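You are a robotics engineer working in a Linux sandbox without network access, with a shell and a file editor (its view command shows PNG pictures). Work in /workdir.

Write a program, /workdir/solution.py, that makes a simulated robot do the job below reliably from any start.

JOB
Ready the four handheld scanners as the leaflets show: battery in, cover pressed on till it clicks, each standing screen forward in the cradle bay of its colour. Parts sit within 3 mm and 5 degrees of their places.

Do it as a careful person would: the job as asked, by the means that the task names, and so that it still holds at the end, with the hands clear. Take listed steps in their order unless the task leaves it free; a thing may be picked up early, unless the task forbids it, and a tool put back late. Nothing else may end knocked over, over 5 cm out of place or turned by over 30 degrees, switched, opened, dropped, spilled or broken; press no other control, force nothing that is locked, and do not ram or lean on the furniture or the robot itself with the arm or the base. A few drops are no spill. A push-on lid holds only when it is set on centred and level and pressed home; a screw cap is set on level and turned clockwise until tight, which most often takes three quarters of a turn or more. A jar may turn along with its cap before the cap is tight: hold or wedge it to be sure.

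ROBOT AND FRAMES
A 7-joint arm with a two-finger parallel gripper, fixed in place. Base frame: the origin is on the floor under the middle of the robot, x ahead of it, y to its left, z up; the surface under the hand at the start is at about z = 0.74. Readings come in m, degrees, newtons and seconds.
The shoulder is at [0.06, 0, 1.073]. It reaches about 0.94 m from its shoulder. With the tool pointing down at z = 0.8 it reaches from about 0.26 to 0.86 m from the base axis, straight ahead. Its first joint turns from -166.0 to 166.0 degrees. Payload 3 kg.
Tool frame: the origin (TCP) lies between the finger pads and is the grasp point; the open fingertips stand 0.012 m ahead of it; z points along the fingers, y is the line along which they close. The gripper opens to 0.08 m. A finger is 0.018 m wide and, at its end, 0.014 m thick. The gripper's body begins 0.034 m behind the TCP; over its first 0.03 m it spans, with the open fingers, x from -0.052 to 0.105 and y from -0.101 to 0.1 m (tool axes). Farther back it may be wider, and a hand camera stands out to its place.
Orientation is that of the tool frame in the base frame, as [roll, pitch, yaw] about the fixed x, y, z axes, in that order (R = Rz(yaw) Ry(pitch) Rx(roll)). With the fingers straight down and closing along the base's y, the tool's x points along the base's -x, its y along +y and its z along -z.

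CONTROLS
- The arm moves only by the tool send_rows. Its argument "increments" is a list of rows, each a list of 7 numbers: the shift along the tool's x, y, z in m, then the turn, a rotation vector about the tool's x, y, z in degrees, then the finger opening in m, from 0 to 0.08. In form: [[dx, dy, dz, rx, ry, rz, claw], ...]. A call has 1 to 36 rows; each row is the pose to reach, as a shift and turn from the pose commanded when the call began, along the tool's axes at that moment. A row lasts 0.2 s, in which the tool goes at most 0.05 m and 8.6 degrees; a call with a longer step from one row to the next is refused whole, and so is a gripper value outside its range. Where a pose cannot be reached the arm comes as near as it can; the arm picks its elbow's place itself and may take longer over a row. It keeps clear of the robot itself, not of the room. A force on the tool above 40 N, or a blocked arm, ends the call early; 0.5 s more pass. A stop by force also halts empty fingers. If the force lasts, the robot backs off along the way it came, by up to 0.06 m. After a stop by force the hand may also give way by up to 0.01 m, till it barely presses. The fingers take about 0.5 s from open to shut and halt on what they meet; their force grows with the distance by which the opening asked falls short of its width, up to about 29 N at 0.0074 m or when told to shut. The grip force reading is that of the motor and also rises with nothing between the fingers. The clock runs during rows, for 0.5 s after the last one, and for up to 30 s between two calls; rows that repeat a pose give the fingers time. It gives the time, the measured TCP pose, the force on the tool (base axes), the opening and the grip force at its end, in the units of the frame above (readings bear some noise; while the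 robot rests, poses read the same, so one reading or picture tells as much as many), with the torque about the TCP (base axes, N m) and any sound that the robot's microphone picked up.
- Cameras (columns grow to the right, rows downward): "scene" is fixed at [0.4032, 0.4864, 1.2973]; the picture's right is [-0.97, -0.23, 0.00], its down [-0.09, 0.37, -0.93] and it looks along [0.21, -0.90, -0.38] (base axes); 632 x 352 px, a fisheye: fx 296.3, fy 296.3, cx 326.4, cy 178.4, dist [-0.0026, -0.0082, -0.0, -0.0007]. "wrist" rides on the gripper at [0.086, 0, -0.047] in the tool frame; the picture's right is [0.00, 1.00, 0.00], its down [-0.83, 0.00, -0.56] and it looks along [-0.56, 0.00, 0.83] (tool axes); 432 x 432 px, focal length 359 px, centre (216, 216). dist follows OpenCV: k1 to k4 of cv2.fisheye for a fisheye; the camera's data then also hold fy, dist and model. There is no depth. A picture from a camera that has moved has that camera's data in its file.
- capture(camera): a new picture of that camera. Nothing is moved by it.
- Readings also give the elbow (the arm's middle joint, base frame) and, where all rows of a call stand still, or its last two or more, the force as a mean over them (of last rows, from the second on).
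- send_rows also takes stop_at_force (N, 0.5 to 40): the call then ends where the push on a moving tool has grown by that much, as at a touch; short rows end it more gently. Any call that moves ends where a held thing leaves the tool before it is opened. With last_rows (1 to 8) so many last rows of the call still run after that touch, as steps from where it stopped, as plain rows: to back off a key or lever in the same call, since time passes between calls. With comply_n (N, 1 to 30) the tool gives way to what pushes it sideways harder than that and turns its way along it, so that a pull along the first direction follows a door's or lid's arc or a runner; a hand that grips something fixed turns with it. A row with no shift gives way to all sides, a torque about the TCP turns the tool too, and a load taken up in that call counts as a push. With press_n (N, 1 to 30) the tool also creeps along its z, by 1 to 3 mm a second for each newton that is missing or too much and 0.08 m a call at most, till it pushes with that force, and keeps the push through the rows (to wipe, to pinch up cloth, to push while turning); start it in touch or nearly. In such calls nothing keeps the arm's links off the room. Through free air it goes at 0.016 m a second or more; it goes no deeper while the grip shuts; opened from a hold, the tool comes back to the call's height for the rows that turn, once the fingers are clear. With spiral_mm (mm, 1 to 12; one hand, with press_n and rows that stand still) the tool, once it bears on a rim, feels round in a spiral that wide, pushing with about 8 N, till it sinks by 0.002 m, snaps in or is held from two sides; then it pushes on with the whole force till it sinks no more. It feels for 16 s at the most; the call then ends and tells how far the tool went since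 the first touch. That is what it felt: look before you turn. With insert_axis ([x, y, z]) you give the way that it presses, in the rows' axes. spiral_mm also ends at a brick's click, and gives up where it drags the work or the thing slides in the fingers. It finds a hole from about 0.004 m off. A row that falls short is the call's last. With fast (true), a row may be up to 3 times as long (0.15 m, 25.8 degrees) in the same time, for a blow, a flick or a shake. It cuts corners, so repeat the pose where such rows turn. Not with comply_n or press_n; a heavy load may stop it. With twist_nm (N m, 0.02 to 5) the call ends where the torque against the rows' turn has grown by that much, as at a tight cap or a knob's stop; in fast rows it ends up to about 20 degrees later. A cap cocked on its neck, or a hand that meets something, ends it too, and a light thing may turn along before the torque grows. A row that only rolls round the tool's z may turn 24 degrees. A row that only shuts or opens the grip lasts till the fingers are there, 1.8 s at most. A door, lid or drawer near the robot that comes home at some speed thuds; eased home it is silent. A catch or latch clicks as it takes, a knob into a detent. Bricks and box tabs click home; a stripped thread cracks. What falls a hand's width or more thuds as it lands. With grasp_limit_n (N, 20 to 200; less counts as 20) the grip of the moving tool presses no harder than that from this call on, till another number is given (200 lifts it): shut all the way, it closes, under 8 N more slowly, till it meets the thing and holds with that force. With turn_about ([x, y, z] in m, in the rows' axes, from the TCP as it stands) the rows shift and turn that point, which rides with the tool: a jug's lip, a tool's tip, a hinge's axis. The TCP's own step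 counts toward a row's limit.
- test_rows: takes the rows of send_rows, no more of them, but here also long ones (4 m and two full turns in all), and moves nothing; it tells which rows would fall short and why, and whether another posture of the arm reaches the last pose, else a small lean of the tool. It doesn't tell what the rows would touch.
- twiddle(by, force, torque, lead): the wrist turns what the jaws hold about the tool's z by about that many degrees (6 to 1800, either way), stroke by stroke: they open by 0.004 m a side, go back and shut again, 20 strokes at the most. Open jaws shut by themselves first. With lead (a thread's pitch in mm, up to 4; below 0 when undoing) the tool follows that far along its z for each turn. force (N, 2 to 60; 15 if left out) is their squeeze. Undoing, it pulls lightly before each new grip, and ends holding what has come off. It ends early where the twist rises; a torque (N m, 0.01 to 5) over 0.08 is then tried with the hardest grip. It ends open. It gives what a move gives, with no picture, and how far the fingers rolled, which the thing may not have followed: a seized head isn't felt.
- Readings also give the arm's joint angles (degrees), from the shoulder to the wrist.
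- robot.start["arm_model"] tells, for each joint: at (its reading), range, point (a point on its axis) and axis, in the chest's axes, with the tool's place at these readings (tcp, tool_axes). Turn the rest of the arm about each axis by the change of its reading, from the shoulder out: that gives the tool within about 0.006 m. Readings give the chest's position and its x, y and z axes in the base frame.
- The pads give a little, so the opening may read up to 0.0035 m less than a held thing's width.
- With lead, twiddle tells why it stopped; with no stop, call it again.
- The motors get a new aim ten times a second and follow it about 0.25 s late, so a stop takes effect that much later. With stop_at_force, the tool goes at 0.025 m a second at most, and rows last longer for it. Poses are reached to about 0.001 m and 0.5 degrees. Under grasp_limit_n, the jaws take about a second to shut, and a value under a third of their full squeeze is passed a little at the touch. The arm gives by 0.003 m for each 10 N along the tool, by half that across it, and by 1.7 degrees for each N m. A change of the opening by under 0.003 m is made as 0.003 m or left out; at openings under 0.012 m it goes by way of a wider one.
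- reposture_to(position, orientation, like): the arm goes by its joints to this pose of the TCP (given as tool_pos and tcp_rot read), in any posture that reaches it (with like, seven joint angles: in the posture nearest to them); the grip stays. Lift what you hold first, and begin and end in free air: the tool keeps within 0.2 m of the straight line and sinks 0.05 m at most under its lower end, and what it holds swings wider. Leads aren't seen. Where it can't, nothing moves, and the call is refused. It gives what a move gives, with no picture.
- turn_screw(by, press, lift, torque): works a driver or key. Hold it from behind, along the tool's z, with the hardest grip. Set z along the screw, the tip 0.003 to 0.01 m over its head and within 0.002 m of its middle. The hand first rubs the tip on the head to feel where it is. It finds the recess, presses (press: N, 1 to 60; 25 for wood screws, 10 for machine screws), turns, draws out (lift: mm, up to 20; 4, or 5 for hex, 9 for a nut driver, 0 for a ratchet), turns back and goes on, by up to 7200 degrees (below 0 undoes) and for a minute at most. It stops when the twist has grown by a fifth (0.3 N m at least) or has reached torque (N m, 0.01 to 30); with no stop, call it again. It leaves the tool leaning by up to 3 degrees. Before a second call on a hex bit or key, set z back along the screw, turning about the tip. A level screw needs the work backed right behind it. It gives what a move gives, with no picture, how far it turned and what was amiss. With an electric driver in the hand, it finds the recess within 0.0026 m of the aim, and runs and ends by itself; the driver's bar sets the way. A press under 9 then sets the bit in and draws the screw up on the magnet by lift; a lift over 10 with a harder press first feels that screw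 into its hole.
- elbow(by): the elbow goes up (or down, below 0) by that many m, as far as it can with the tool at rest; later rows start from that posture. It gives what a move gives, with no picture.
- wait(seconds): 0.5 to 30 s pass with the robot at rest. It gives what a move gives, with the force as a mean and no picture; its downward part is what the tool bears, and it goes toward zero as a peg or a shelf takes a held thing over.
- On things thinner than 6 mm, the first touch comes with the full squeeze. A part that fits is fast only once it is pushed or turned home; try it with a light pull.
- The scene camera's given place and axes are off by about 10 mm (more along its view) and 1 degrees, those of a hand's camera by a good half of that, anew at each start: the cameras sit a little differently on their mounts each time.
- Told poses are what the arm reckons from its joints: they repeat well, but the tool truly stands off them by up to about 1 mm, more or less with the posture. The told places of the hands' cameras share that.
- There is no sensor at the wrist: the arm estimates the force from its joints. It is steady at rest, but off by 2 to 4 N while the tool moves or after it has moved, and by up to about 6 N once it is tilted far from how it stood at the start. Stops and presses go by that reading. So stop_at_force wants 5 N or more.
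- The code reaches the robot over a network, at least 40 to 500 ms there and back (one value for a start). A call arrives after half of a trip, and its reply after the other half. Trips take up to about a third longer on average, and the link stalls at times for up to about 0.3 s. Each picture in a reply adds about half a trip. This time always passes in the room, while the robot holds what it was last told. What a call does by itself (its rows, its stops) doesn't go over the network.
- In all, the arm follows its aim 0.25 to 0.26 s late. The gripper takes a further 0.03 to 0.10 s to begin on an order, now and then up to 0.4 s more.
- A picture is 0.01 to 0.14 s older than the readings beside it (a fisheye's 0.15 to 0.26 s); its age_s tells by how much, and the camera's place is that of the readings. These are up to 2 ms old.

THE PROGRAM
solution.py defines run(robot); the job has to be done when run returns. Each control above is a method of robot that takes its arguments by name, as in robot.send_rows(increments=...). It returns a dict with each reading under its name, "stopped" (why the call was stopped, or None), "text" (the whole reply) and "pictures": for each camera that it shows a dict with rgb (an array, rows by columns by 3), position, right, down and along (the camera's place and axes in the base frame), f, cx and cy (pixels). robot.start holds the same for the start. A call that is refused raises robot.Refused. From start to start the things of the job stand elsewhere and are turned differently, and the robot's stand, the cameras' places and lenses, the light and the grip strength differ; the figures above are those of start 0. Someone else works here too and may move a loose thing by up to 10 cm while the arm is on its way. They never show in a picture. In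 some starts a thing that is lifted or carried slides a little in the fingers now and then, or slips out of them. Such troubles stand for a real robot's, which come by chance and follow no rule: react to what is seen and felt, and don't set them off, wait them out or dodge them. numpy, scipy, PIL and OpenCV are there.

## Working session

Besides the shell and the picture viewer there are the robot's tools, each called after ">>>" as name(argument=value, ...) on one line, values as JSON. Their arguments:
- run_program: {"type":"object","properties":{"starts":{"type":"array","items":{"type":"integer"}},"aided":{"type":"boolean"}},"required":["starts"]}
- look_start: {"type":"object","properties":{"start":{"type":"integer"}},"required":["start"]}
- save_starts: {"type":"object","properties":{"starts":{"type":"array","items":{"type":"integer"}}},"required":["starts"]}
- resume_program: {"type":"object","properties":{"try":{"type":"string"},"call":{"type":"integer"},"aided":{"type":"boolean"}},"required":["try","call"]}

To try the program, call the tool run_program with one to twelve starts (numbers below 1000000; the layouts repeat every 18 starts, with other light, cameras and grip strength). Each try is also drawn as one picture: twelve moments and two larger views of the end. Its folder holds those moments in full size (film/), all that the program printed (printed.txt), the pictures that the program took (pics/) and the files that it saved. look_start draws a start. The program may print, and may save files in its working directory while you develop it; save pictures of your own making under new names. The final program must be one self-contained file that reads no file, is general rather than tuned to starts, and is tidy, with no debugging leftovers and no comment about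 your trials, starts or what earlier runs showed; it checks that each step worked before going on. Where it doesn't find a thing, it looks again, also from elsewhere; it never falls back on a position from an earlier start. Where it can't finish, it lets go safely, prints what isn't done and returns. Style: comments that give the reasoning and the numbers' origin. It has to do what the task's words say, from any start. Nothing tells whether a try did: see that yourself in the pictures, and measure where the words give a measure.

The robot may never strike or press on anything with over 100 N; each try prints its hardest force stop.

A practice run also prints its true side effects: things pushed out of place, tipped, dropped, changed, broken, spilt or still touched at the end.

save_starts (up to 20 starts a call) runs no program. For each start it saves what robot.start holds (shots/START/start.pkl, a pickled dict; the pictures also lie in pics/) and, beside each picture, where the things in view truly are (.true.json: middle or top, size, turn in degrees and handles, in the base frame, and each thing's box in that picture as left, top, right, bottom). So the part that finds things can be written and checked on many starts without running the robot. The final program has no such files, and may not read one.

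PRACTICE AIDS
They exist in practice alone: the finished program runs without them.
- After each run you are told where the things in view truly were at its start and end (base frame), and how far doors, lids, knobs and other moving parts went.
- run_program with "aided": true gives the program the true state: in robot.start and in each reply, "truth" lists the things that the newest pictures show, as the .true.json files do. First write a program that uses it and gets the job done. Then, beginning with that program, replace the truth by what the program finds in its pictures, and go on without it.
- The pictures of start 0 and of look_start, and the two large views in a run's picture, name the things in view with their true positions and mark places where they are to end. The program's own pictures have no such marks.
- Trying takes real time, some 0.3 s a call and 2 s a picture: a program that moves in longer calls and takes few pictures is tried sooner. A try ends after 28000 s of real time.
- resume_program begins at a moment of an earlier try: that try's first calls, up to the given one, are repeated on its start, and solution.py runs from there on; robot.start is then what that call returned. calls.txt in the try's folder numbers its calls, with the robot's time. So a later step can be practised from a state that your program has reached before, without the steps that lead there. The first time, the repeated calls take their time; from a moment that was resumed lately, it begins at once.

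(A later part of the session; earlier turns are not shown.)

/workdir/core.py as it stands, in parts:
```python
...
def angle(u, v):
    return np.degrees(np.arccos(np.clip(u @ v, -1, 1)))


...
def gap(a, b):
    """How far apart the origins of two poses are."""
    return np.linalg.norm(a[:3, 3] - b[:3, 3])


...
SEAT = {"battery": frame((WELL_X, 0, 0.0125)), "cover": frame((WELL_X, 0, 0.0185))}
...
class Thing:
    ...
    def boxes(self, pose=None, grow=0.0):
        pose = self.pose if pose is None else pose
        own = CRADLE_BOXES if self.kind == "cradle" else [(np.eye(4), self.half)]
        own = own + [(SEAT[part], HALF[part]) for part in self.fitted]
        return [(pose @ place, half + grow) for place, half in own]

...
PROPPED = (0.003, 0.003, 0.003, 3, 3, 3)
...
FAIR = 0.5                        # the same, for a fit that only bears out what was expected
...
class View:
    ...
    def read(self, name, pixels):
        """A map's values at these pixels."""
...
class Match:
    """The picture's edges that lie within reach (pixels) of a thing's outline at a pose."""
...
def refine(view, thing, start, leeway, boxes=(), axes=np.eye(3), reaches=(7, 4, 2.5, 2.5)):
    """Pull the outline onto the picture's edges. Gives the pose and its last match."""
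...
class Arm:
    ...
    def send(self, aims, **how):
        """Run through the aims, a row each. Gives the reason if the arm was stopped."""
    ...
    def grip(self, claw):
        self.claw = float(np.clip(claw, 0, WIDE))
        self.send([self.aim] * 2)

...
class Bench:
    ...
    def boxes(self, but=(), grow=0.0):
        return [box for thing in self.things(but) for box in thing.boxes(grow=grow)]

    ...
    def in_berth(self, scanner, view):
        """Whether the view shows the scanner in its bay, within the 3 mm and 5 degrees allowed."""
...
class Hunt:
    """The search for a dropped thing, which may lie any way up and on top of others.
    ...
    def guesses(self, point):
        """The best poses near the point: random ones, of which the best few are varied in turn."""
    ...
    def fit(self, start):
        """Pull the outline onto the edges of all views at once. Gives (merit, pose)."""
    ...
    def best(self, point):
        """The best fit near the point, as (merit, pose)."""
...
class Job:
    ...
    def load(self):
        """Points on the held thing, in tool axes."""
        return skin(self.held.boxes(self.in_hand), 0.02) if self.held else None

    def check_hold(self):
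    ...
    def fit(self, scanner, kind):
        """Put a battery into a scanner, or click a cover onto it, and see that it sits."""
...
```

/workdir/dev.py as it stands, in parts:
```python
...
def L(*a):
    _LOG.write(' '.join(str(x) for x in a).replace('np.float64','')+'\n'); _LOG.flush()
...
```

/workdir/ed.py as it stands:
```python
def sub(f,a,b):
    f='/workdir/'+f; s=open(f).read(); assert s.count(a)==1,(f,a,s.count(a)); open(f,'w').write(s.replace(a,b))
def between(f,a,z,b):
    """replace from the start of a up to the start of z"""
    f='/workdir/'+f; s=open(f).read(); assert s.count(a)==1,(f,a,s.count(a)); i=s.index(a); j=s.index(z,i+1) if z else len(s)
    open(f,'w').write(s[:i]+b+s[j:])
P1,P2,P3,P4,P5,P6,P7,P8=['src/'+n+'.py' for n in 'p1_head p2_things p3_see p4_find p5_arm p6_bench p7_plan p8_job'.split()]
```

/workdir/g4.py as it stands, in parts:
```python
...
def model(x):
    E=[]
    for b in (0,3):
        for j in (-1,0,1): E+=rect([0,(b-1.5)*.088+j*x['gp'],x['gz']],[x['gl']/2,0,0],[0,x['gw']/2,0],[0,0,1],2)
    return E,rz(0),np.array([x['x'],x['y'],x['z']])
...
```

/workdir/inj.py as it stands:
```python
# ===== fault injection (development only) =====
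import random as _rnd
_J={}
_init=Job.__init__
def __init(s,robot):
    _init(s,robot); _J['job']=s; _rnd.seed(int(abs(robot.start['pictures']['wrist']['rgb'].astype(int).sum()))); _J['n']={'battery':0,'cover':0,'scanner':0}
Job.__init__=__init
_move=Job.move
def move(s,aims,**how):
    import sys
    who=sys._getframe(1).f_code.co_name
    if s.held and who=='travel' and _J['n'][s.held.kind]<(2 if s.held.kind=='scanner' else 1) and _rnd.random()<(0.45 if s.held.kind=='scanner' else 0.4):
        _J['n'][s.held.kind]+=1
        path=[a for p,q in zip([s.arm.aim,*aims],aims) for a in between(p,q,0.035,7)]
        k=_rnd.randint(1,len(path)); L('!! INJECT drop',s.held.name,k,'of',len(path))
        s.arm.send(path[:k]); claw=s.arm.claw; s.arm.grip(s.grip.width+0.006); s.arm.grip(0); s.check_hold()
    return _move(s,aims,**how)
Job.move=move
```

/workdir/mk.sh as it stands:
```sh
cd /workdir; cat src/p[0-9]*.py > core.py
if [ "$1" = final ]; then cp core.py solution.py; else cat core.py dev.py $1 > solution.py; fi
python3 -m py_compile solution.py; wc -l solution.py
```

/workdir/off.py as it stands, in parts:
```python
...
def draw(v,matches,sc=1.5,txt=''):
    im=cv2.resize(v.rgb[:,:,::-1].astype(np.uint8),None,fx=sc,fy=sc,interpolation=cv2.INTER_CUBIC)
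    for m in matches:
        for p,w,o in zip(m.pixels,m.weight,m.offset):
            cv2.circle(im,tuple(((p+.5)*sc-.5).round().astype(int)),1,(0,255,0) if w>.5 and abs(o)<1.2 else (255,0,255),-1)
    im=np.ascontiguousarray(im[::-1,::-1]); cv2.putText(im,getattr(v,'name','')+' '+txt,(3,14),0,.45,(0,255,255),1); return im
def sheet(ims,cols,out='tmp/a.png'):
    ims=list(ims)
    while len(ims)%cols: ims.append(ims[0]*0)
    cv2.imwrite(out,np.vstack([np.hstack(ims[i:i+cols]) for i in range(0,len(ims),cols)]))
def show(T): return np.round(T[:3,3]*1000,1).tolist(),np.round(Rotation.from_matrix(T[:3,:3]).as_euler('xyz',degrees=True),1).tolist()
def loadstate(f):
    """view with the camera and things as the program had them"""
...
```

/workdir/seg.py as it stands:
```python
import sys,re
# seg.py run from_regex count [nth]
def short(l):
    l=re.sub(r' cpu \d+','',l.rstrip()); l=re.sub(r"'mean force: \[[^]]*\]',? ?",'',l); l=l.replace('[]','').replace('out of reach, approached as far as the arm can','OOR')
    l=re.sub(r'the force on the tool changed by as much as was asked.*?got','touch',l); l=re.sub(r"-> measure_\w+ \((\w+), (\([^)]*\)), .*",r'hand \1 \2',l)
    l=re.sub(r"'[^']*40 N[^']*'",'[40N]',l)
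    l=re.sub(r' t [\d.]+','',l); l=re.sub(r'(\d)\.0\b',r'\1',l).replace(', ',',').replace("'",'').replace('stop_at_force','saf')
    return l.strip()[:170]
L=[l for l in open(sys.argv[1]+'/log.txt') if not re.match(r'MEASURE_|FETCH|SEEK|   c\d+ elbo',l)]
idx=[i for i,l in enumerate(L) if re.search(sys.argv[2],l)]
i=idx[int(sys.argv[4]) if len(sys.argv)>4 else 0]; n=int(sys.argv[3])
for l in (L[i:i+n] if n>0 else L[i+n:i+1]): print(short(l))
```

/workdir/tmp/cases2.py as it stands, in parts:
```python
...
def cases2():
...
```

View /workdir/runs/025_start53/film.png

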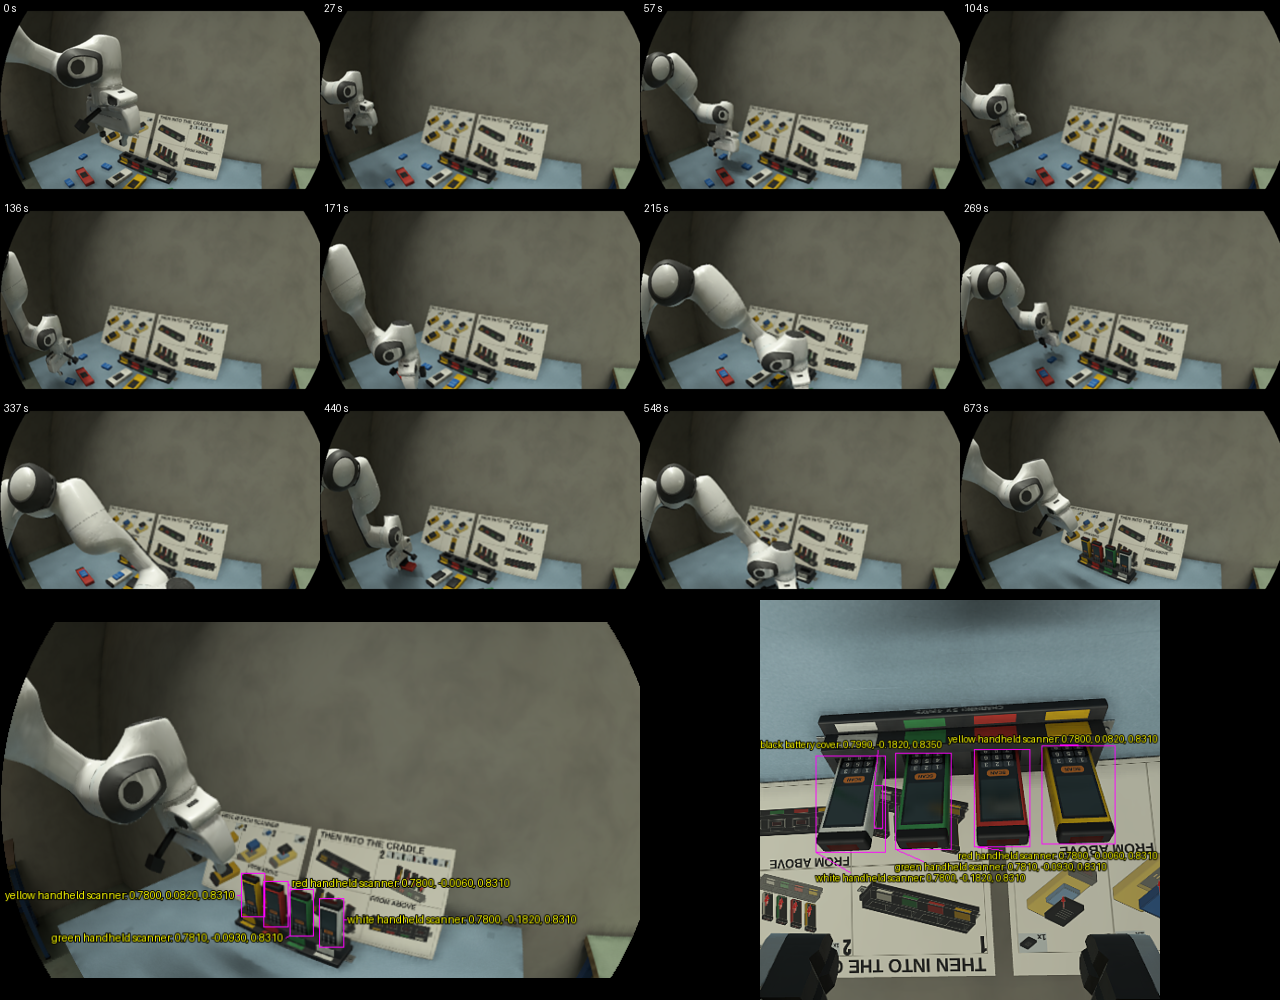

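```bash
cd /workdir; ls runs/003_start0 runs/003_start0/pics runs/002_start1 runs/002_start1/pics | head -80
```

```text
runs/002_start1:
pics

runs/002_start1/pics:
000_scene.json
000_scene.png
000_wrist.json
000_wrist.png

runs/003_start0:
calls.txt
film
film.png
pics
printed.txt
solution.py
v0.pkl
v1.pkl
v10.pkl
v11.pkl
v12.pkl
v2.pkl
v3.pkl
v4.pkl
v5.pkl
v6.pkl
v7.pkl
v8.pkl
v9.pkl

runs/003_start0/pics:
000_scene.json
000_scene.png
000_wrist.json
000_wrist.png
003_wrist.json
003_wrist.png
006_wrist.json
006_wrist.png
008_wrist.json
008_wrist.png
010_wrist.json
010_wrist.png
013_wrist.json
013_wrist.png
015_wrist.json
015_wrist.png
017_wrist.json
017_wrist.png
020_wrist.json
020_wrist.png
022_wrist.json
022_wrist.png
025_wrist.json
025_wrist.png
027_wrist.json
027_wrist.png
030_wrist.json
030_wrist.png
032_wrist.json
032_wrist.png
```

```bash
cd /workdir; python3 - <<'E'
import cv2,glob,numpy as np
fs=sorted(glob.glob('runs/003_start0/pics/*_wrist.png'))[1:]
ims=[]
for f in fs:
    im=cv2.imread(f)[::-1,::-1]; im=cv2.resize(im,(260,260)); cv2.putText(im,f[-13:-10],(3,14),0,.5,(0,0,255),1); ims.append(im)
while len(ims)%5: ims.append(ims[0]*0)
cv2.imwrite('tmp/a.png',np.vstack([np.hstack(ims[i:i+5]) for i in range(0,len(ims),5)]))
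E
```

```text
(no output)
```

View /workdir/tmp/a.png

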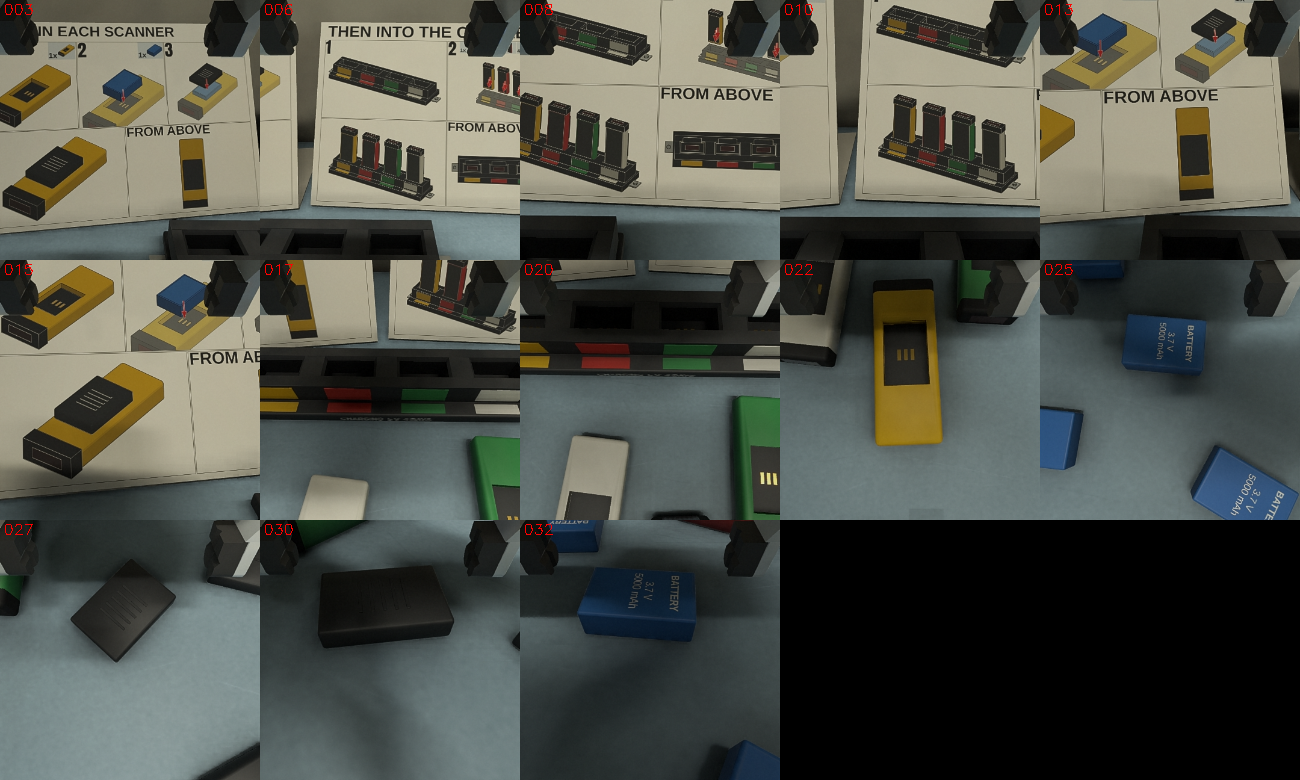

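```bash
cd /workdir; sh mk.sh inj.py
```

```text
2098 solution.py
```

>>> run_program(starts=[19,29,1,2,4,8,21,23,27,33], aided=true)

```text
start 19: the program ran to its end; ended at 798 s after 475 calls; force stops 0; side effects: none; picture: runs/026_start19/film.png
truly, at the start (base frame, m): yellow handheld scanner middle [0.593, -0.097, 0.752], turned 91.0 degrees; blue battery middle [0.48, 0.348, 0.748], turned -165.0 degrees; red handheld scanner middle [0.65, 0.147, 0.752], turned -98.0 degrees; blue battery middle [0.473, 0.1, 0.748], turned 12.0 degrees; green handheld scanner middle [0.567, -0.214, 0.752], turned 103.0 degrees; blue battery middle [0.795, 0.23, 0.748], turned -29.0 degrees; white handheld scanner middle [0.53, -0.01, 0.752], turned -81.0 degrees; blue battery middle [0.626, 0.383, 0.748], turned -125.0 degrees; black battery cover middle [0.592, -0.48, 0.746], turned 96.0 degrees; black battery cover middle [0.533, -0.371, 0.746], turned -6.0 degrees; black battery cover middle [0.73, -0.318, 0.746], turned -152.0 degrees; black battery cover middle [0.715, -0.502, 0.746], turned -47.0 degrees
truly, at the end (base frame, m): yellow handheld scanner middle [0.78, 0.082, 0.831], turned 90.0 degrees; red handheld scanner middle [0.784, -0.007, 0.831], turned 90.0 degrees; green handheld scanner middle [0.78, -0.095, 0.831], turned 90.0 degrees; white handheld scanner middle [0.78, -0.182, 0.831], turned 90.0 degrees; black battery cover middle [0.802, -0.007, 0.834], turned -90.0 degrees; black battery cover middle [0.798, 0.081, 0.835], turned 90.0 degrees; black battery cover middle [0.798, -0.095, 0.835], turned 90.0 degrees; black battery cover middle [0.799, -0.182, 0.835], turned 90.0 degrees
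Setback: the battery slipped out of the fingers.
Setback: the cover slipped out of the fingers.
Setback: the red scanner slipped out of the fingers.
Setback: the green scanner slipped out of the fingers.
Setback: the green scanner is not to be found.

start 29: the program ran to its end; ended at 1071 s after 675 calls; force stops 0; side effects: none; picture: runs/026_start29/film.png
truly, at the start (base frame, m): yellow handheld scanner middle [0.627, -0.052, 0.752], turned 93.0 degrees; blue battery middle [0.447, 0.206, 0.748], turned -175.0 degrees; red handheld scanner middle [0.593, 0.165, 0.752], turned 56.0 degrees; blue battery middle [0.762, 0.326, 0.748], turned 179.0 degrees; green handheld scanner middle [0.624, -0.128, 0.752], turned 89.0 degrees; blue battery middle [0.688, 0.353, 0.748], turned 113.0 degrees; white handheld scanner middle [0.512, 0.055, 0.752], turned 89.0 degrees; blue battery middle [0.443, 0.336, 0.748], turned 99.0 degrees; black battery cover middle [0.615, -0.209, 0.746], turned 109.0 degrees; black battery cover middle [0.48, -0.341, 0.746], turned -155.0 degrees; black battery cover middle [0.754, -0.283, 0.746], turned 67.0 degrees; black battery cover middle [0.709, -0.4, 0.746], turned 16.0 degrees
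truly, at the end (base frame, m): yellow handheld scanner middle [0.781, 0.132, 0.831], turned 90.0 degrees; red handheld scanner middle [0.781, 0.044, 0.831], turned 90.0 degrees; green handheld scanner middle [0.78, -0.044, 0.831], turned 90.0 degrees; white handheld scanner middle [0.78, -0.132, 0.831], turned 90.0 degrees; black battery cover middle [0.799, 0.132, 0.835], turned 90.0 degrees; black battery cover middle [0.798, -0.044, 0.835], turned 90.0 degrees; black battery cover middle [0.799, -0.132, 0.835], turned 90.0 degrees; black battery cover middle [0.799, 0.044, 0.835], turned 90.0 degrees
Setback: the battery slipped out of the fingers.
Setback: the battery does not go onto the red scanner.
Setback: the battery does not go onto the red scanner.
Setback: the cover slipped out of the fingers.
Setback: the cover does not go onto the yellow scanner.
Setback: the red scanner slipped out of the fingers.

start 1: the program ran to its end; ended at 1173 s after 531 calls; force stops 0; side effects: none; picture: runs/026_start1/film.png
truly, at the start (base frame, m): yellow handheld scanner middle [0.593, -0.097, 0.752], turned 91.0 degrees; blue battery middle [0.479, 0.349, 0.748], turned -165.0 degrees; red handheld scanner middle [0.65, 0.147, 0.752], turned -98.0 degrees; blue battery middle [0.473, 0.1, 0.748], turned 12.0 degrees; green handheld scanner middle [0.567, -0.213, 0.752], turned 103.0 degrees; blue battery middle [0.795, 0.23, 0.748], turned -29.0 degrees; white handheld scanner middle [0.53, -0.009, 0.752], turned -81.0 degrees; blue battery middle [0.626, 0.383, 0.748], turned -124.0 degrees; black battery cover middle [0.592, -0.48, 0.746], turned 96.0 degrees; black battery cover middle [0.533, -0.371, 0.746], turned -6.0 degrees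; black battery cover middle [0.731, -0.318, 0.746], turned -152.0 degrees; black battery cover middle [0.715, -0.501, 0.746], turned -47.0 degrees
truly, at the end (base frame, m): yellow handheld scanner middle [0.78, 0.082, 0.831], turned 90.0 degrees; red handheld scanner middle [0.78, -0.006, 0.831], turned 90.0 degrees; green handheld scanner middle [0.781, -0.093, 0.831], turned 90.0 degrees; white handheld scanner middle [0.78, -0.182, 0.831], turned 90.0 degrees; black battery cover middle [0.799, 0.082, 0.835], turned 90.0 degrees
Setback: the fingers did not get the battery.
Setback: the battery slipped out of the fingers.
Setback: the battery slipped out of the fingers.
Setback: the cover slipped out of the fingers.
Setback: the red scanner slipped out of the fingers.
Setback: the yellow scanner slipped out of the fingers.
Setback: the yellow scanner slipped out of the fingers.
Setback: the yellow scanner slipped out of the fingers.

start 2: the program ran to its end; ended at 622 s after 334 calls; force stops 0; side effects: none; picture: runs/026_start2/film.png
truly, at the start (base frame, m): yellow handheld scanner middle [0.327, 0.386, 0.752], turned -168.0 degrees; blue battery middle [0.126, 0.795, 0.748], turned 146.0 degrees; red handheld scanner middle [0.237, 0.565, 0.752], turned 146.0 degrees; blue battery middle [0.059, 0.701, 0.748], turned -145.0 degrees; green handheld scanner middle [0.455, 0.229, 0.752], turned 93.0 degrees; blue battery middle [0.193, 0.686, 0.748], turned -146.0 degrees; white handheld scanner middle [0.36, 0.658, 0.752], turned 54.0 degrees; blue battery middle [0.214, 0.765, 0.748], turned 69.0 degrees; black battery cover middle [0.657, 0.374, 0.746], turned 133.0 degrees; black battery cover middle [0.745,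 0.207, 0.746], turned 129.0 degrees; black battery cover middle [0.567, 0.471, 0.746], turned 26.0 degrees; black battery cover middle [0.732, 0.33, 0.746], turned 74.0 degrees
truly, at the end (base frame, m): yellow handheld scanner middle [0.459, 0.715, 0.831], turned 135.0 degrees; red handheld scanner middle [0.521, 0.653, 0.831], turned 135.0 degrees; green handheld scanner middle [0.582, 0.591, 0.831], turned 134.0 degrees; white handheld scanner middle [0.645, 0.529, 0.831], turned 135.0 degrees; black battery cover middle [0.472, 0.728, 0.835], turned 135.0 degrees
Setback: the battery slipped out of the fingers.
Setback: the cover slipped out of the fingers.
Setback: the green scanner slipped out of the fingers.

start 4: the program ran to its end; ended at 653 s after 388 calls; force stops 0; side effects: none; picture: runs/026_start4/film.png
truly, at the start (base frame, m): yellow handheld scanner middle [0.543, 0.414, 0.752], turned 112.0 degrees; blue battery middle [0.346, 0.575, 0.748], turned -80.0 degrees; red handheld scanner middle [0.38, 0.738, 0.752], turned -25.0 degrees; blue battery middle [0.288, 0.424, 0.748], turned 160.0 degrees; green handheld scanner middle [0.713, 0.323, 0.752], turned 124.0 degrees; blue battery middle [0.252, 0.654, 0.748], turned 156.0 degrees; white handheld scanner middle [0.433, 0.524, 0.752], turned 151.0 degrees; blue battery middle [0.167, 0.725, 0.748], turned 19.0 degrees; black battery cover middle [0.421, 0.234, 0.746], turned 88.0 degrees; black battery cover middle [0.646, 0.21, 0.746], turned 45.0 degrees; black battery cover middle [0.372, 0.326, 0.746], turned 45.0 degrees; black battery cover middle [0.816, 0.16, 0.746], turned 56.0 degrees
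truly, at the end (base frame, m): yellow handheld scanner middle [0.494, 0.68, 0.831], turned 135.0 degrees; red handheld scanner middle [0.555, 0.618, 0.831], turned 135.0 degrees; green handheld scanner middle [0.618, 0.555, 0.831], turned 135.0 degrees; white handheld scanner middle [0.681, 0.493, 0.831], turned 135.0 degrees
Setback: the battery slipped out of the fingers.
Setback: the cover slipped out of the fingers.
Setback: the cover slipped out of the fingers.
Setback: the yellow scanner slipped out of the fingers.
Setback: the red scanner slipped out of the fingers.

start 8: the program ran to its end; ended at 626 s after 368 calls; force stops 0; side effects: none; picture: runs/026_start8/film.png
truly, at the start (base frame, m): yellow handheld scanner middle [0.534, 0.12, 0.752], turned 121.0 degrees; blue battery middle [0.572, 0.323, 0.748], turned 152.0 degrees; red handheld scanner middle [0.62, 0.232, 0.752], turned 90.0 degrees; blue battery middle [0.43, 0.246, 0.748], turned -127.0 degrees; green handheld scanner middle [0.626, -0.023, 0.752], turned 82.0 degrees; blue battery middle [0.504, 0.476, 0.748], turned -88.0 degrees; white handheld scanner middle [0.707, 0.327, 0.752], turned 98.0 degrees; blue battery middle [0.598, 0.419, 0.748], turned -161.0 degrees; black battery cover middle [0.518, -0.142, 0.746], turned 11.0 degrees; black battery cover middle [0.528, -0.238, 0.746], turned -18.0 degrees; black battery cover middle [0.639, -0.114, 0.746], turned -81.0 degrees; black battery cover middle [0.696, -0.215, 0.746], turned 9.0 degrees
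truly, at the end (base frame, m): yellow handheld scanner middle [0.781, 0.231, 0.831], turned 90.0 degrees; red handheld scanner middle [0.779, 0.144, 0.831], turned 90.0 degrees; green handheld scanner middle [0.78, 0.055, 0.831], turned 90.0 degrees; white handheld scanner middle [0.779, -0.033, 0.831], turned 90.0 degrees; black battery cover middle [0.799, 0.231, 0.835], turned -90.0 degrees
Setback: the battery slipped out of the fingers.
Setback: the cover slipped out of the fingers.
Setback: the red scanner slipped out of the fingers.
Setback: the red scanner slipped out of the fingers.

start 21: the program ran to its end; ended at 730 s after 391 calls; force stops 0; side effects: none; picture: runs/026_start21/film.png
truly, at the start (base frame, m): yellow handheld scanner middle [0.468, -0.126, 0.752], turned -167.0 degrees; blue battery middle [0.728, 0.393, 0.748], turned -173.0 degrees; red handheld scanner middle [0.449, 0.383, 0.752], turned 112.0 degrees; blue battery middle [0.715, 0.523, 0.748], turned 150.0 degrees; green handheld scanner middle [0.636, 0.008, 0.752], turned 90.0 degrees; blue battery middle [0.513, 0.521, 0.748], turned 179.0 degrees; white handheld scanner middle [0.608, 0.127, 0.752], turned -2.0 degrees; blue battery middle [0.566, 0.336, 0.748], turned 1.0 degrees; black battery cover middle [0.679, -0.092, 0.746], turned 153.0 degrees; black battery cover middle [0.686, -0.288, 0.746], turned 13.0 degrees; black battery cover middle [0.503, 0.046, 0.746], turned 136.0 degrees; black battery cover middle [0.775, -0.167, 0.746], turned -91.0 degrees
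truly, at the end (base frame, m): yellow handheld scanner middle [0.78, 0.281, 0.831], turned 90.0 degrees; red handheld scanner middle [0.781, 0.193, 0.831], turned 90.0 degrees; green handheld scanner middle [0.78, 0.105, 0.831], turned 90.0 degrees; white handheld scanner middle [0.78, 0.017, 0.831], turned 90.0 degrees; black battery cover middle [0.799, 0.193, 0.835], turned 90.0 degrees; black battery cover middle [0.798, 0.281, 0.835], turned 90.0 degrees
Setback: the battery slipped out of the fingers.
Setback: the green scanner slipped out of the fingers.
Setback: the green scanner slipped out of the fingers.

start 23: the program ran to its end; ended at 1230 s after 543 calls; force stops 0; side effects: none; picture: runs/026_start23/film.png
truly, at the start (base frame, m): yellow handheld scanner middle [0.416, 0.431, 0.752], turned 143.0 degrees; blue battery middle [0.251, 0.611, 0.748], turned 151.0 degrees; red handheld scanner middle [0.332, 0.577, 0.752], turned -52.0 degrees; blue battery middle [0.088, 0.685, 0.748], turned -177.0 degrees; green handheld scanner middle [0.62, 0.398, 0.752], turned -64.0 degrees; blue battery middle [0.216, 0.818, 0.748], turned 85.0 degrees; white handheld scanner middle [0.407, 0.54, 0.752], turned 135.0 degrees; blue battery middle [0.311, 0.706, 0.748], turned -34.0 degrees; black battery cover middle [0.713, 0.319, 0.746], turned 54.0 degrees; black battery cover middle [0.799, 0.245, 0.746], turned 133.0 degrees; black battery cover middle [0.805, 0.395, 0.746], turned -130.0 degrees; black battery cover middle [0.618, 0.129, 0.746], turned -15.0 degrees
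truly, at the end (base frame, m): yellow handheld scanner middle [0.459, 0.716, 0.831], turned 135.0 degrees; red handheld scanner middle [0.52, 0.654, 0.831], turned 135.0 degrees; green handheld scanner middle [0.582, 0.592, 0.831], turned 135.0 degrees; white handheld scanner middle [0.645, 0.53, 0.831], turned 135.0 degrees; black battery cover middle [0.472, 0.729, 0.835], turned -45.0 degrees
Setback: the battery slipped out of the fingers.
Setback: the battery is no longer where it was.
Setback: the battery slipped out of the fingers.
Setback: the battery slipped out of the fingers.
Setback: the cover slipped out of the fingers.
Setback: there is no way to take the cover.
Setback: the red scanner slipped out of the fingers.
Setback: the red scanner slipped out of the fingers.
Setback: the red scanner slipped out of the fingers.

start 27: the program ran to its end; ended at 652 s after 366 calls; force stops 0; side effects: none; picture: runs/026_start27/film.png
truly, at the start (base frame, m): yellow handheld scanner middle [0.616, 0.34, 0.752], turned 151.0 degrees; blue battery middle [0.41, 0.346, 0.748], turned 27.0 degrees; red handheld scanner middle [0.535, 0.206, 0.752], turned -85.0 degrees; blue battery middle [0.689, 0.192, 0.748], turned -147.0 degrees; green handheld scanner middle [0.499, -0.084, 0.752], turned -152.0 degrees; blue battery middle [0.742, 0.522, 0.748], turned 7.0 degrees; white handheld scanner middle [0.634, 0.047, 0.752], turned 95.0 degrees; blue battery middle [0.772, 0.312, 0.748], turned 143.0 degrees; black battery cover middle [0.615, -0.331, 0.746], turned 160.0 degrees; black battery cover middle [0.511, -0.332, 0.746], turned -171.0 degrees; black battery cover middle [0.704, -0.213, 0.746], turned -36.0 degrees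; black battery cover middle [0.722, -0.378, 0.746], turned -143.0 degrees
truly, at the end (base frame, m): yellow handheld scanner middle [0.781, 0.181, 0.831], turned 90.0 degrees; red handheld scanner middle [0.781, 0.094, 0.831], turned 90.0 degrees; green handheld scanner middle [0.78, 0.006, 0.831], turned 90.0 degrees; white handheld scanner middle [0.78, -0.082, 0.831], turned 90.0 degrees; black battery cover middle [0.799, -0.082, 0.835], turned 90.0 degrees; black battery cover middle [0.799, 0.181, 0.835], turned -90.0 degrees; black battery cover middle [0.799, 0.094, 0.835], turned 90.0 degrees; black battery cover middle [0.799, 0.006, 0.835], turned 90.0 degrees
Setback: the battery slipped out of the fingers.
Setback: the cover slipped out of the fingers.
Setback: the yellow scanner slipped out of the fingers.

start 33: the program ran to its end; ended at 648 s after 376 calls; force stops 0; side effects: none; picture: runs/026_start33/film.png
truly, at the start (base frame, m): yellow handheld scanner middle [0.602, 0.044, 0.752], turned 90.0 degrees; blue battery middle [0.65, 0.417, 0.748], turned -157.0 degrees; red handheld scanner middle [0.55, 0.276, 0.752], turned -126.0 degrees; blue battery middle [0.679, 0.201, 0.748], turned 179.0 degrees; green handheld scanner middle [0.597, -0.039, 0.752], turned 91.0 degrees; blue battery middle [0.408, 0.328, 0.748], turned -112.0 degrees; white handheld scanner middle [0.558, 0.122, 0.752], turned -87.0 degrees; blue battery middle [0.518, 0.529, 0.748], turned 19.0 degrees; black battery cover middle [0.668, -0.312, 0.746], turned -99.0 degrees; black battery cover middle [0.382, -0.159, 0.746], turned 178.0 degrees; black battery cover middle [0.46, -0.043, 0.746], turned 173.0 degrees; black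 battery cover middle [0.725, -0.216, 0.746], turned -111.0 degrees
truly, at the end (base frame, m): yellow handheld scanner middle [0.78, 0.231, 0.831], turned 90.0 degrees; red handheld scanner middle [0.78, 0.143, 0.831], turned 90.0 degrees; green handheld scanner middle [0.78, 0.055, 0.831], turned 90.0 degrees; white handheld scanner middle [0.78, -0.033, 0.831], turned 90.0 degrees; black battery cover middle [0.798, 0.231, 0.835], turned -90.0 degrees; black battery cover middle [0.799, -0.033, 0.835], turned 90.0 degrees
Setback: the battery slipped out of the fingers.
Setback: the yellow scanner slipped out of the fingers.
Setback: the yellow scanner slipped out of the fingers.
```

```bash
cd /workdir; python3 seg.py runs/026_start19 'INJECT drop red' 30 0 | grep -v -E '^(SET_DOWN|c[0-9]+ send [0-9]+  )' | cut -c1-150; echo ...; grep 'in_berth red' runs/026_start19/log.txt | cut -c1-170;  echo; python3 seg.py runs/026_start29 'does not go onto the red' -50 0 | grep -v -E '^(SET_DOWN|c[0-9]+ send [0-9]+  )' | cut -c1-150
```

```text
!! INJECT drop red scanner 1 of 2
!! SETBACK the red scanner slipped out of the fingers
RECOVER
INSPECT
LOOK v081 c321
LOOK v082 c323
LOOK v083 c325
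LOOK v084 c327
fit in_berth red scanner q 0.72 seen 0.58 d ([1.2,-0.2,3.8],[-0.3,-4,0.4]) (T,red handh,[-1.5,0.4,1.6],90,94)
-> seek
DOCK red scanner
-> seek
DOCK green scanner
RAISE_UP green scanner
REACH_FOR green scanner
LOOK v085 c330
...
    fit in_berth red scanner q 0.72 seen 0.58 d ([1.2, -0.2, 3.8], [-0.3, -4.0, 0.4]) ('T', 'red handh', [-1.5, 0.4, 1.6], 90.0, 94)
    fit in_berth red scanner q 0.81 seen 0.81 d ([1.5, 1.6, 3.3], [-1.4, -2.4, 0.0]) ('T', 'red handh', [-1.3, -1.1, 1.9], 90.0, 94)

fit contradicted yellow scanner q 0.84 seen 1.00 d ([-0.5,1.4,-0.3],[0,0,-0.1]) (T,yellow ha,[0.3,1.2,0.6],93,0)
-> seek [battery]
FIT red scanner battery
REACH_FOR battery
LOOK v047 c123
face battery upright (T,blue batt,[-0.2,1.1,1.4],113,0)
c125 send 18 {saf: 7} [688.4,354.5,762.6] F [0.4,-1.1,1] o 0.0518 0.1 q [30,55,-1,81,1,44,6]
-> lower [0.6,0.4,0.2] [-0.07,0.1]
-> reach_for ([0.721,29.422,0.762,-6.057,0],(0.052),(0.038))
LINE_UP red scanner battery
LOOK v048 c129
hand True ([1.7,0.5,13.5],[-180,0,-180])
fit measure_scanner red scanner q 0.83 seen 0.57 d ([0,0.6,0.2],[0,0,-0.1]) (T,red handh,[-0.5,0.7,1.1],56,0)
c133 send 8 {saf: 7} [590.4,166.8,795.7] F [-0.3,-0.4,1.3] o 0.037 36.9 q [32,30,-13,125,14,27,41] ["stopped in row 3: touch"]
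c135 send 8 {saf: 7} [590.8,166.9,795.7] F [0.7,-1.3,1.5] o 0.037 37.4 q [32,30,-13,125,14,27,41] ["stopped in row 2: touch"]
-> lower [0.2,0.5,18.6] [-0.08,0.1]
LINE_UP red scanner battery
LOOK v049 c138
hand True ([1.8,0.3,13.8],[-180,0,-180])
fit measure_scanner red scanner q 0.84 seen 0.58 d ([-0.2,0.1,-0.1],[0,0,-0]) (T,red handh,[-0.4,0.5,1],56,0)
c140 send 8 {saf: 7} [591.3,165.7,795.5] F [-0.1,-0.3,0.1] o 0.037 36.5 q [32,30,-13,125,14,27,41] ["stopped in row 3: touch"]
c142 send 8 {saf: 7} [591.2,166,795.6] F [-1.1,-1.2,-0.3] o 0.037 37 q [32,30,-13,125,14,27,41] ["stopped in row 3: touch"]
-> lower [0.4,-0.3,18.3] [-0.07,0.1]
LOOK v050 c145
c146 send 24 {saf: 7} [506.7,301.3,774] F [-0.2,-0.7,1.2] o 0.037 36.8 q [41,30,-6,128,9,23,38]
c147 send 8 {saf: 7} [507.2,301.7,762.6] F [-0.2,-2,4.1] o 0.037 36.7 q [41,32,-6,127,8,22,39]
-> lower [-0.5,-0.3,2.2] [0.1,0.1]
LOOK v051 c150
face battery upright (T,blue batt,[-0.2,0.6,1.4],79,0)
!! SETBACK the battery does not go onto the red scanner
```

```bash
cd /workdir; grep -n -E '^!!|^INSPECT|^FIT|^SHIFT|-> seek' runs/026_start29/log.txt | cut -c1-80 | head -60; python3 seg.py runs/026_start29 'INJECT drop battery' 24 0 | grep -E 'LOOK|fit|INJ'
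```

```text
2:  -> seek ['cradle', 'yellow scanner', 'red scanner', 'green scanner', 'white 
48:  -> seek []
49:FIT yellow scanner battery cpu 11
82:  -> seek []
83:FIT red scanner battery cpu 11
98:!! INJECT drop battery 7 of 8
102:!! SETBACK the battery slipped out of the fingers
106:INSPECT cpu 11
165:  -> seek ['battery']
166:FIT red scanner battery cpu 18
218:!! SETBACK the battery does not go onto the red scanner
222:INSPECT cpu 19
283:  -> seek ['battery']
284:FIT red scanner battery cpu 27
334:!! SETBACK the battery does not go onto the red scanner
338:INSPECT cpu 28
351:  -> seek []
352:SHIFT battery cpu 30
377:FIT red scanner battery cpu 31
409:  -> seek []
410:FIT green scanner battery cpu 32
443:  -> seek []
444:FIT white scanner battery cpu 32
447:SHIFT battery cpu 32
499:  -> seek []
500:FIT yellow scanner cover cpu 33
516:!! INJECT drop cover 3 of 11
520:!! SETBACK the cover slipped out of the fingers
524:INSPECT cpu 33
534:  -> seek []
535:FIT yellow scanner cover cpu 35
587:!! SETBACK the cover does not go onto the yellow scanner
591:  -> seek []
592:FIT yellow scanner cover cpu 36
627:  -> seek []
628:FIT red scanner cover cpu 36
665:  -> seek []
666:FIT green scanner cover cpu 36
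669:SHIFT cover cpu 36
790:  -> seek []
791:FIT white scanner cover cpu 40
794:SHIFT cover cpu 40
847:  -> seek []
849:SHIFT yellow scanner cpu 42
872:  -> seek []
875:  -> seek []
878:  -> seek []
881:  -> seek []
908:!! INJECT drop yellow scanner 14 of 18
935:  -> seek []
962:!! INJECT drop red scanner 7 of 10
966:!! SETBACK the red scanner slipped out of the fingers
970:INSPECT cpu 44
985:  -> seek []
988:SHIFT red scanner cpu 48
1055:  -> seek []
1103:  -> seek []
1145:  -> seek []
!! INJECT drop battery 7 of 8
LOOK v022 c68
LOOK v023 c70
LOOK v024 c72
LOOK v025 c74
fit contradicted white scanner q 0.82 seen 1.00 d ([-0.2,0.7,-0.2],[0,0,0.5]) (T,white han,[0.7,0.7,0.6],89,0)
fit contradicted white scanner q 0.82 seen 1.00 d ([0,0,-0.2],[0,0,-0]) (T,white han,[0.7,0.7,0.6],89,0)
LOOK v026 c76
LOOK v027 c78
```

```bash
cd /workdir; cat > tmp/h4.py <<'E'
exec(open('/workdir/tmp/cases2.py').read())
r='runs/026_start29'; v,b=loadstate(r+'/v022.pkl'); p=v.told[:3,3]+0.36*v.told[:3,2]
c=(r,'battery',[22,23,24,25],p); views,b,m,ts=load(c); t=ts[0]; print({k:v for k,v in t.items() if k!='box'})
h=Hunt(b,m,views); ims=[]
for k in range(2):
    b.traces=[0]*k; g=h.guesses(np.r_[p[:2],b.camera.table]); print([int(np.linalg.norm(q[:3,3]-t['centre'])*1000) for q in g])
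    f=h.best(np.r_[p[:2],b.camera.table]); print('%.2f'%f[0],show(f[1]))
red=b.scanners[1]; q=red.pose@SEAT['battery']; f=h.fit(q); print('seat %.2f'%f[0],show(f[1]),show(q))
for v in views:
    mm=Match(v,m,f[1],2.5,b.boxes(grow=-0.001)); im=draw(v,[mm],3.0,'q %.2f s %.2f'%(mm.quality,mm.seen)); ims.append(im[450:850,450:850])
    print(mm.quality,mm.seen)
sheet(ims,4)
E
python3 tmp/h4.py;  python3 seg.py runs/026_start29 'cover does not go onto' -48 0 | grep -v -E '^(SET_DOWN|c[0-9]+ send [0-9]+  )' | cut -c1-150
```

```text
{'name': 'blue battery', 'centre': [0.59, 0.167, 0.764], 'size': [0.038, 0.058, 0.017], 'yaw': 56.0, 'tilt': 0, 'foot_top_z': [0.756, 0.773]}
[10, 18, 12, 20, 24, 21, 21, 28, 26, 30, 24, 29, 21, 33, 22, 25, 35, 37, 28, 37]
0.56 ([588.2, 167.7, 770.0], [31.3, -0.5, -33.3])
[9, 17, 13, 18, 19, 20, 26, 28, 24, 31, 21, 30, 32, 31, 23, 27, 32, 35, 25, 25]
0.55 ([588.2, 167.7, 769.9], [-148.4, -0.8, -33.3])
seat 0.85 ([589.5, 168.4, 765.7], [2.2, 0.8, 146.5]) ([590.0, 168.8, 765.4], [0.0, 0.0, 146.6])
0.856571570393585 0.52
0.9641606268576449 0.52
0.888888888888889 0.52
0.6803147750241415 0.52
REACH_FOR cover
LOOK v109 c340
face cover upright (T,black bat,[0.2,1,1.4],33,180)
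c342 send 17 {saf: 7} [479.6,-313.9,755.3] F [0.1,-2.3,1.4] o 0.0596 0.1 q [-34,31,-2,130,4,18,-163]
-> lower [0.4,0.1,-0.1] [0,-0.1]
-> reach_for ([0.524,-36.837,0.755,160.235,0],(0.06),(0.046))
LINE_UP yellow scanner cover
LOOK v110 c346
?? HELD cover truly off by [0.9,-0,0.7] tilt 180 vs 0
hand True ([1.1,-1,8.2],[180,0,180])
fit measure_scanner yellow scanner q 0.82 seen 0.45 d ([0.9,0,-0.3],[0,0,-0.2]) (T,yellow ha,[-1,1.3,0.6],93,0)
c348 send 8 {saf: 7} [622.3,-52.3,788.2] F [-0.7,-1.5,1.9] o 0.0454 37.3 q [-18,31,11,123,-13,27,-179] ["stopped in row 6: touch"]
c350 send 6 {saf: 7} [622.1,-52.1,788.2] F [-0.1,-1,1.6] o 0.0454 36.8 q [-18,31,11,123,-13,27,-179] ["stopped in row 3: touch"]
-> lower [0.8,-0.2,10.9] [0.07,0]
LINE_UP yellow scanner cover
LOOK v111 c353
?? HELD cover truly off by [-0.2,1.3,0.5] tilt 180 vs 0
hand True ([0.8,-1.3,8.3],[180,0,180])
fit measure_scanner yellow scanner q 0.84 seen 0.47 d ([0.2,-0.3,0.1],[0,0,0.1]) (T,yellow ha,[-1.2,1.5,0.7],93,0)
c356 send 8 {saf: 7} [621.7,-52.3,788.2] F [-0.2,-1.8,1.7] o 0.0454 37.1 q [-18,31,12,123,-14,27,-178] ["stopped in row 6: touch"]
c358 send 6 {saf: 7} [621.4,-51.5,788.2] F [1.3,-0.5,1.1] o 0.0454 37.6 q [-18,31,12,123,-14,27,-179] ["stopped in row 3: touch"]
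-> lower [0,0.5,10.7] [0.01,0]
LOOK v112 c361
?? HELD cover truly off by [0.4,1,0.3] tilt 180 vs 0
c362 send 24 {saf: 7} [509.1,-219,766.9] F [-0.5,-0.9,1.1] o 0.0454 36.8 q [-32,28,5,135,-8,18,-174]
c363 send 8 {saf: 7} [509.3,-219.1,755.3] F [0.2,-0.2,3.8] o 0.0454 36.6 q [-31,29,4,135,-7,16,-175]
-> lower [-0.1,0.1,1.9] [-0.2,-0.1]
LOOK v113 c366
face cover upturned (T,black bat,[-0.5,0.8,1.4],64,180)
!! SETBACK the cover does not go onto the yellow scanner
```

View /workdir/tmp/a.png

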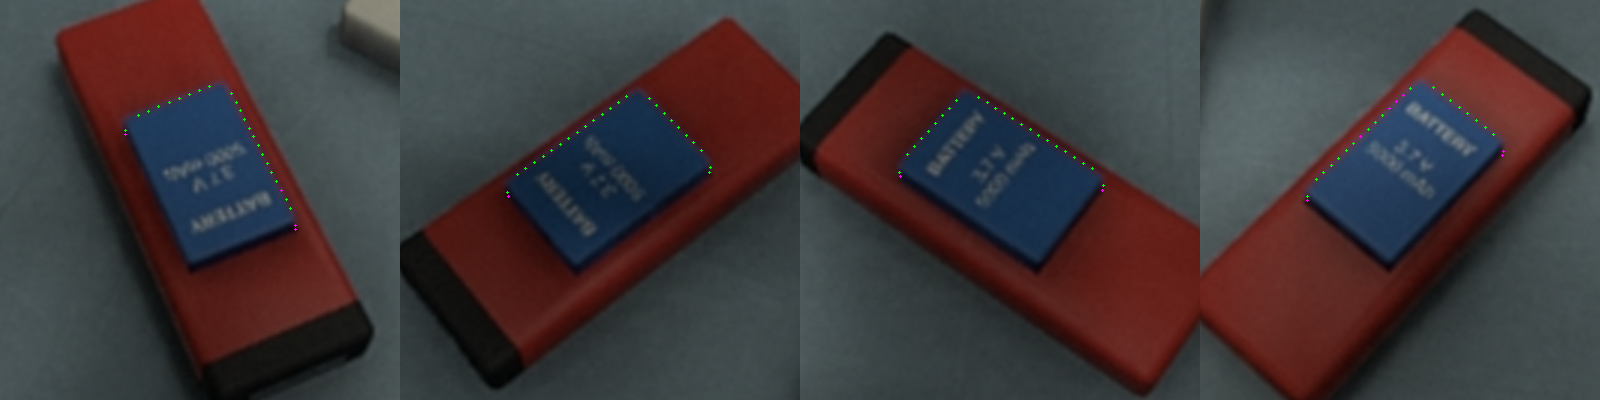

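```bash
cd /workdir; python3 - <<'E'
import glob,re,numpy as np
A=[];B=[]
for r in sorted(glob.glob('runs/02[0-6]_*')):
    ls=open(r+'/log.txt').read().split('\n')
    lastlook=max(i for i,l in enumerate(ls) if l.startswith('  LOOK'))
    for i,l in enumerate(ls):
        m=re.match(r'    fit in_berth (\w+) scanner q ([\d.]+) seen ([\d.]+) d \(\[(.*?)\], \[(.*?)\]\)',l)
        if m and float(m.group(2))>0.5:
            d=np.array(eval(m.group(4)));a=np.array(eval(m.group(5)))
            (B if i>lastlook else A).append((np.linalg.norm(d),np.hypot(*d[1:]),np.hypot(*a[1:]),float(m.group(2)),r,i))
for n,X in (('close',A),('final',B)):
    x=np.array([a[:4] for a in X]); print(n,len(x),'gap',np.percentile(x[:,0],[50,95,99,100]).round(1),'level',np.percentile(x[:,1],[50,95,99,100]).round(1),'ang',np.percentile(x[:,2],[50,95,99,100]).round(1),'q',np.percentile(x[:,3],[0,1,5,50]))
    for a in sorted(X,key=lambda a:-a[2])[:6]: print('   ',np.round(a[:4],2),a[4:])
E
```

```text
close 271 gap [0.9 2.9 4.5 7.8] level [0.6 2.5 4.2 5.8] ang [0.3 1.  5.8 6.8] q [0.55  0.624 0.69  0.97 ]
    [7.81 5.82 6.85 0.55] ('runs/022_start8', 542)
    [3.84 3.68 6.69 0.76] ('runs/021_start3', 741)
    [3.91 3.78 6.36 0.77] ('runs/021_start3', 606)
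    [4.54 4.54 5.54 0.96] ('runs/021_start3', 675)
    [5.44 5.06 5.19 0.65] ('runs/021_start3', 676)
    [4.26 3.86 4.83 0.63] ('runs/021_start3', 743)
final 248 gap [1.6 3.8 4.4 5.3] level [1.3 3.3 4.2 4.8] ang [0.5 1.2 1.8 5.5] q [0.59 0.61 0.66 0.75]
    [2.81 2.15 5.47 0.6 ] ('runs/021_start3', 830)
    [3.96 3.67 2.4  0.81] ('runs/026_start19', 848)
    [1.63 1.2  1.84 0.63] ('runs/025_start51', 590)
    [1.44 1.3  1.75 0.7 ] ('runs/020_start42', 535)
    [1.5  1.41 1.63 0.65] ('runs/024_start30', 979)
    [0.77 0.71 1.53 0.66] ('runs/026_start1', 987)
```

```bash
cd /workdir; cat > tmp/e.py <<'E'
exec(open('/workdir/ed.py').read())
PH='src/p6c_hunt.py'
between(P6,'    def in_berth(self','        if scanner.docked:\n','''    def in_berth(self, scanner, view):
        """Whether the view shows the scanner in its bay, its middle within the 3 mm allowed."""
        berth = self.berth(scanner)
        pose, match = refine(view, scanner, berth, PROPPED,
                             self.boxes([scanner], -0.001) + list(view.held))
        # One picture tells a distance only by the thing's size, and so to about 1.5 %. A lean
        # shows better, and 2.3 degrees of it put the middle, 75 mm up, 3 mm off.
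        within = max(0.003, 0.015 * np.linalg.norm(berth[:3, 3] - view.eye))
        scanner.docked = (match.quality > FAIR and gap(pose, berth) < within
                          and angle(pose[:3, 0], Z) < 2.3)
''')
between(PH,'        guesses = self.guesses(point)\n','        fits = sorted(','''        bench, kind, guesses = self.bench, self.model.kind, self.guesses(point)
        # It may have fallen into its bay or a well, and the map of the floor has no such hollows.
        if kind == "scanner":
            guesses.append(bench.berth(self.model))
        else:
            guesses += [scanner.pose @ SEAT[kind] for scanner in bench.scanners
                        if not scanner.lost and kind not in scanner.fitted]
''')
E
python3 tmp/e.py; cat > inj3.py <<'E'
# ===== fault injection (development only): drops just above the seat or bay =====
import random as _rnd
_J={}
_init=Job.__init__
def __init(s,robot):
    _init(s,robot); _rnd.seed(int(abs(robot.start['pictures']['wrist']['rgb'].astype(int).sum()))); _J['n']={'battery':0,'cover':0,'scanner':0}
Job.__init__=__init
_low2=Job.lower
def lower(s,aim,*a,**k):
    import sys
    who=sys._getframe(1).f_code.co_name
    if s.held and who in('seat','dock') and _J['n'][s.held.kind]<(3 if s.held.kind=='scanner' else 1) and _rnd.random()<0.6:
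        _J['n'][s.held.kind]+=1; L('!! INJECT drop',s.held.name)
        s.arm.send([s.arm.aim+[_rnd.gauss(0,.002),_rnd.gauss(0,.002),0,0,0]]); s.arm.grip(s.grip.width+0.006); s.arm.claw=0.0
        s.arm.reply['finger_force']=0; s.check_hold()
    return _low2(s,aim,*a,**k)
Job.lower=lower
E
sed -i 's/; s.arm.claw=0.0$//' inj3.py; sh mk.sh inj3.py
```

```text
2102 solution.py
```

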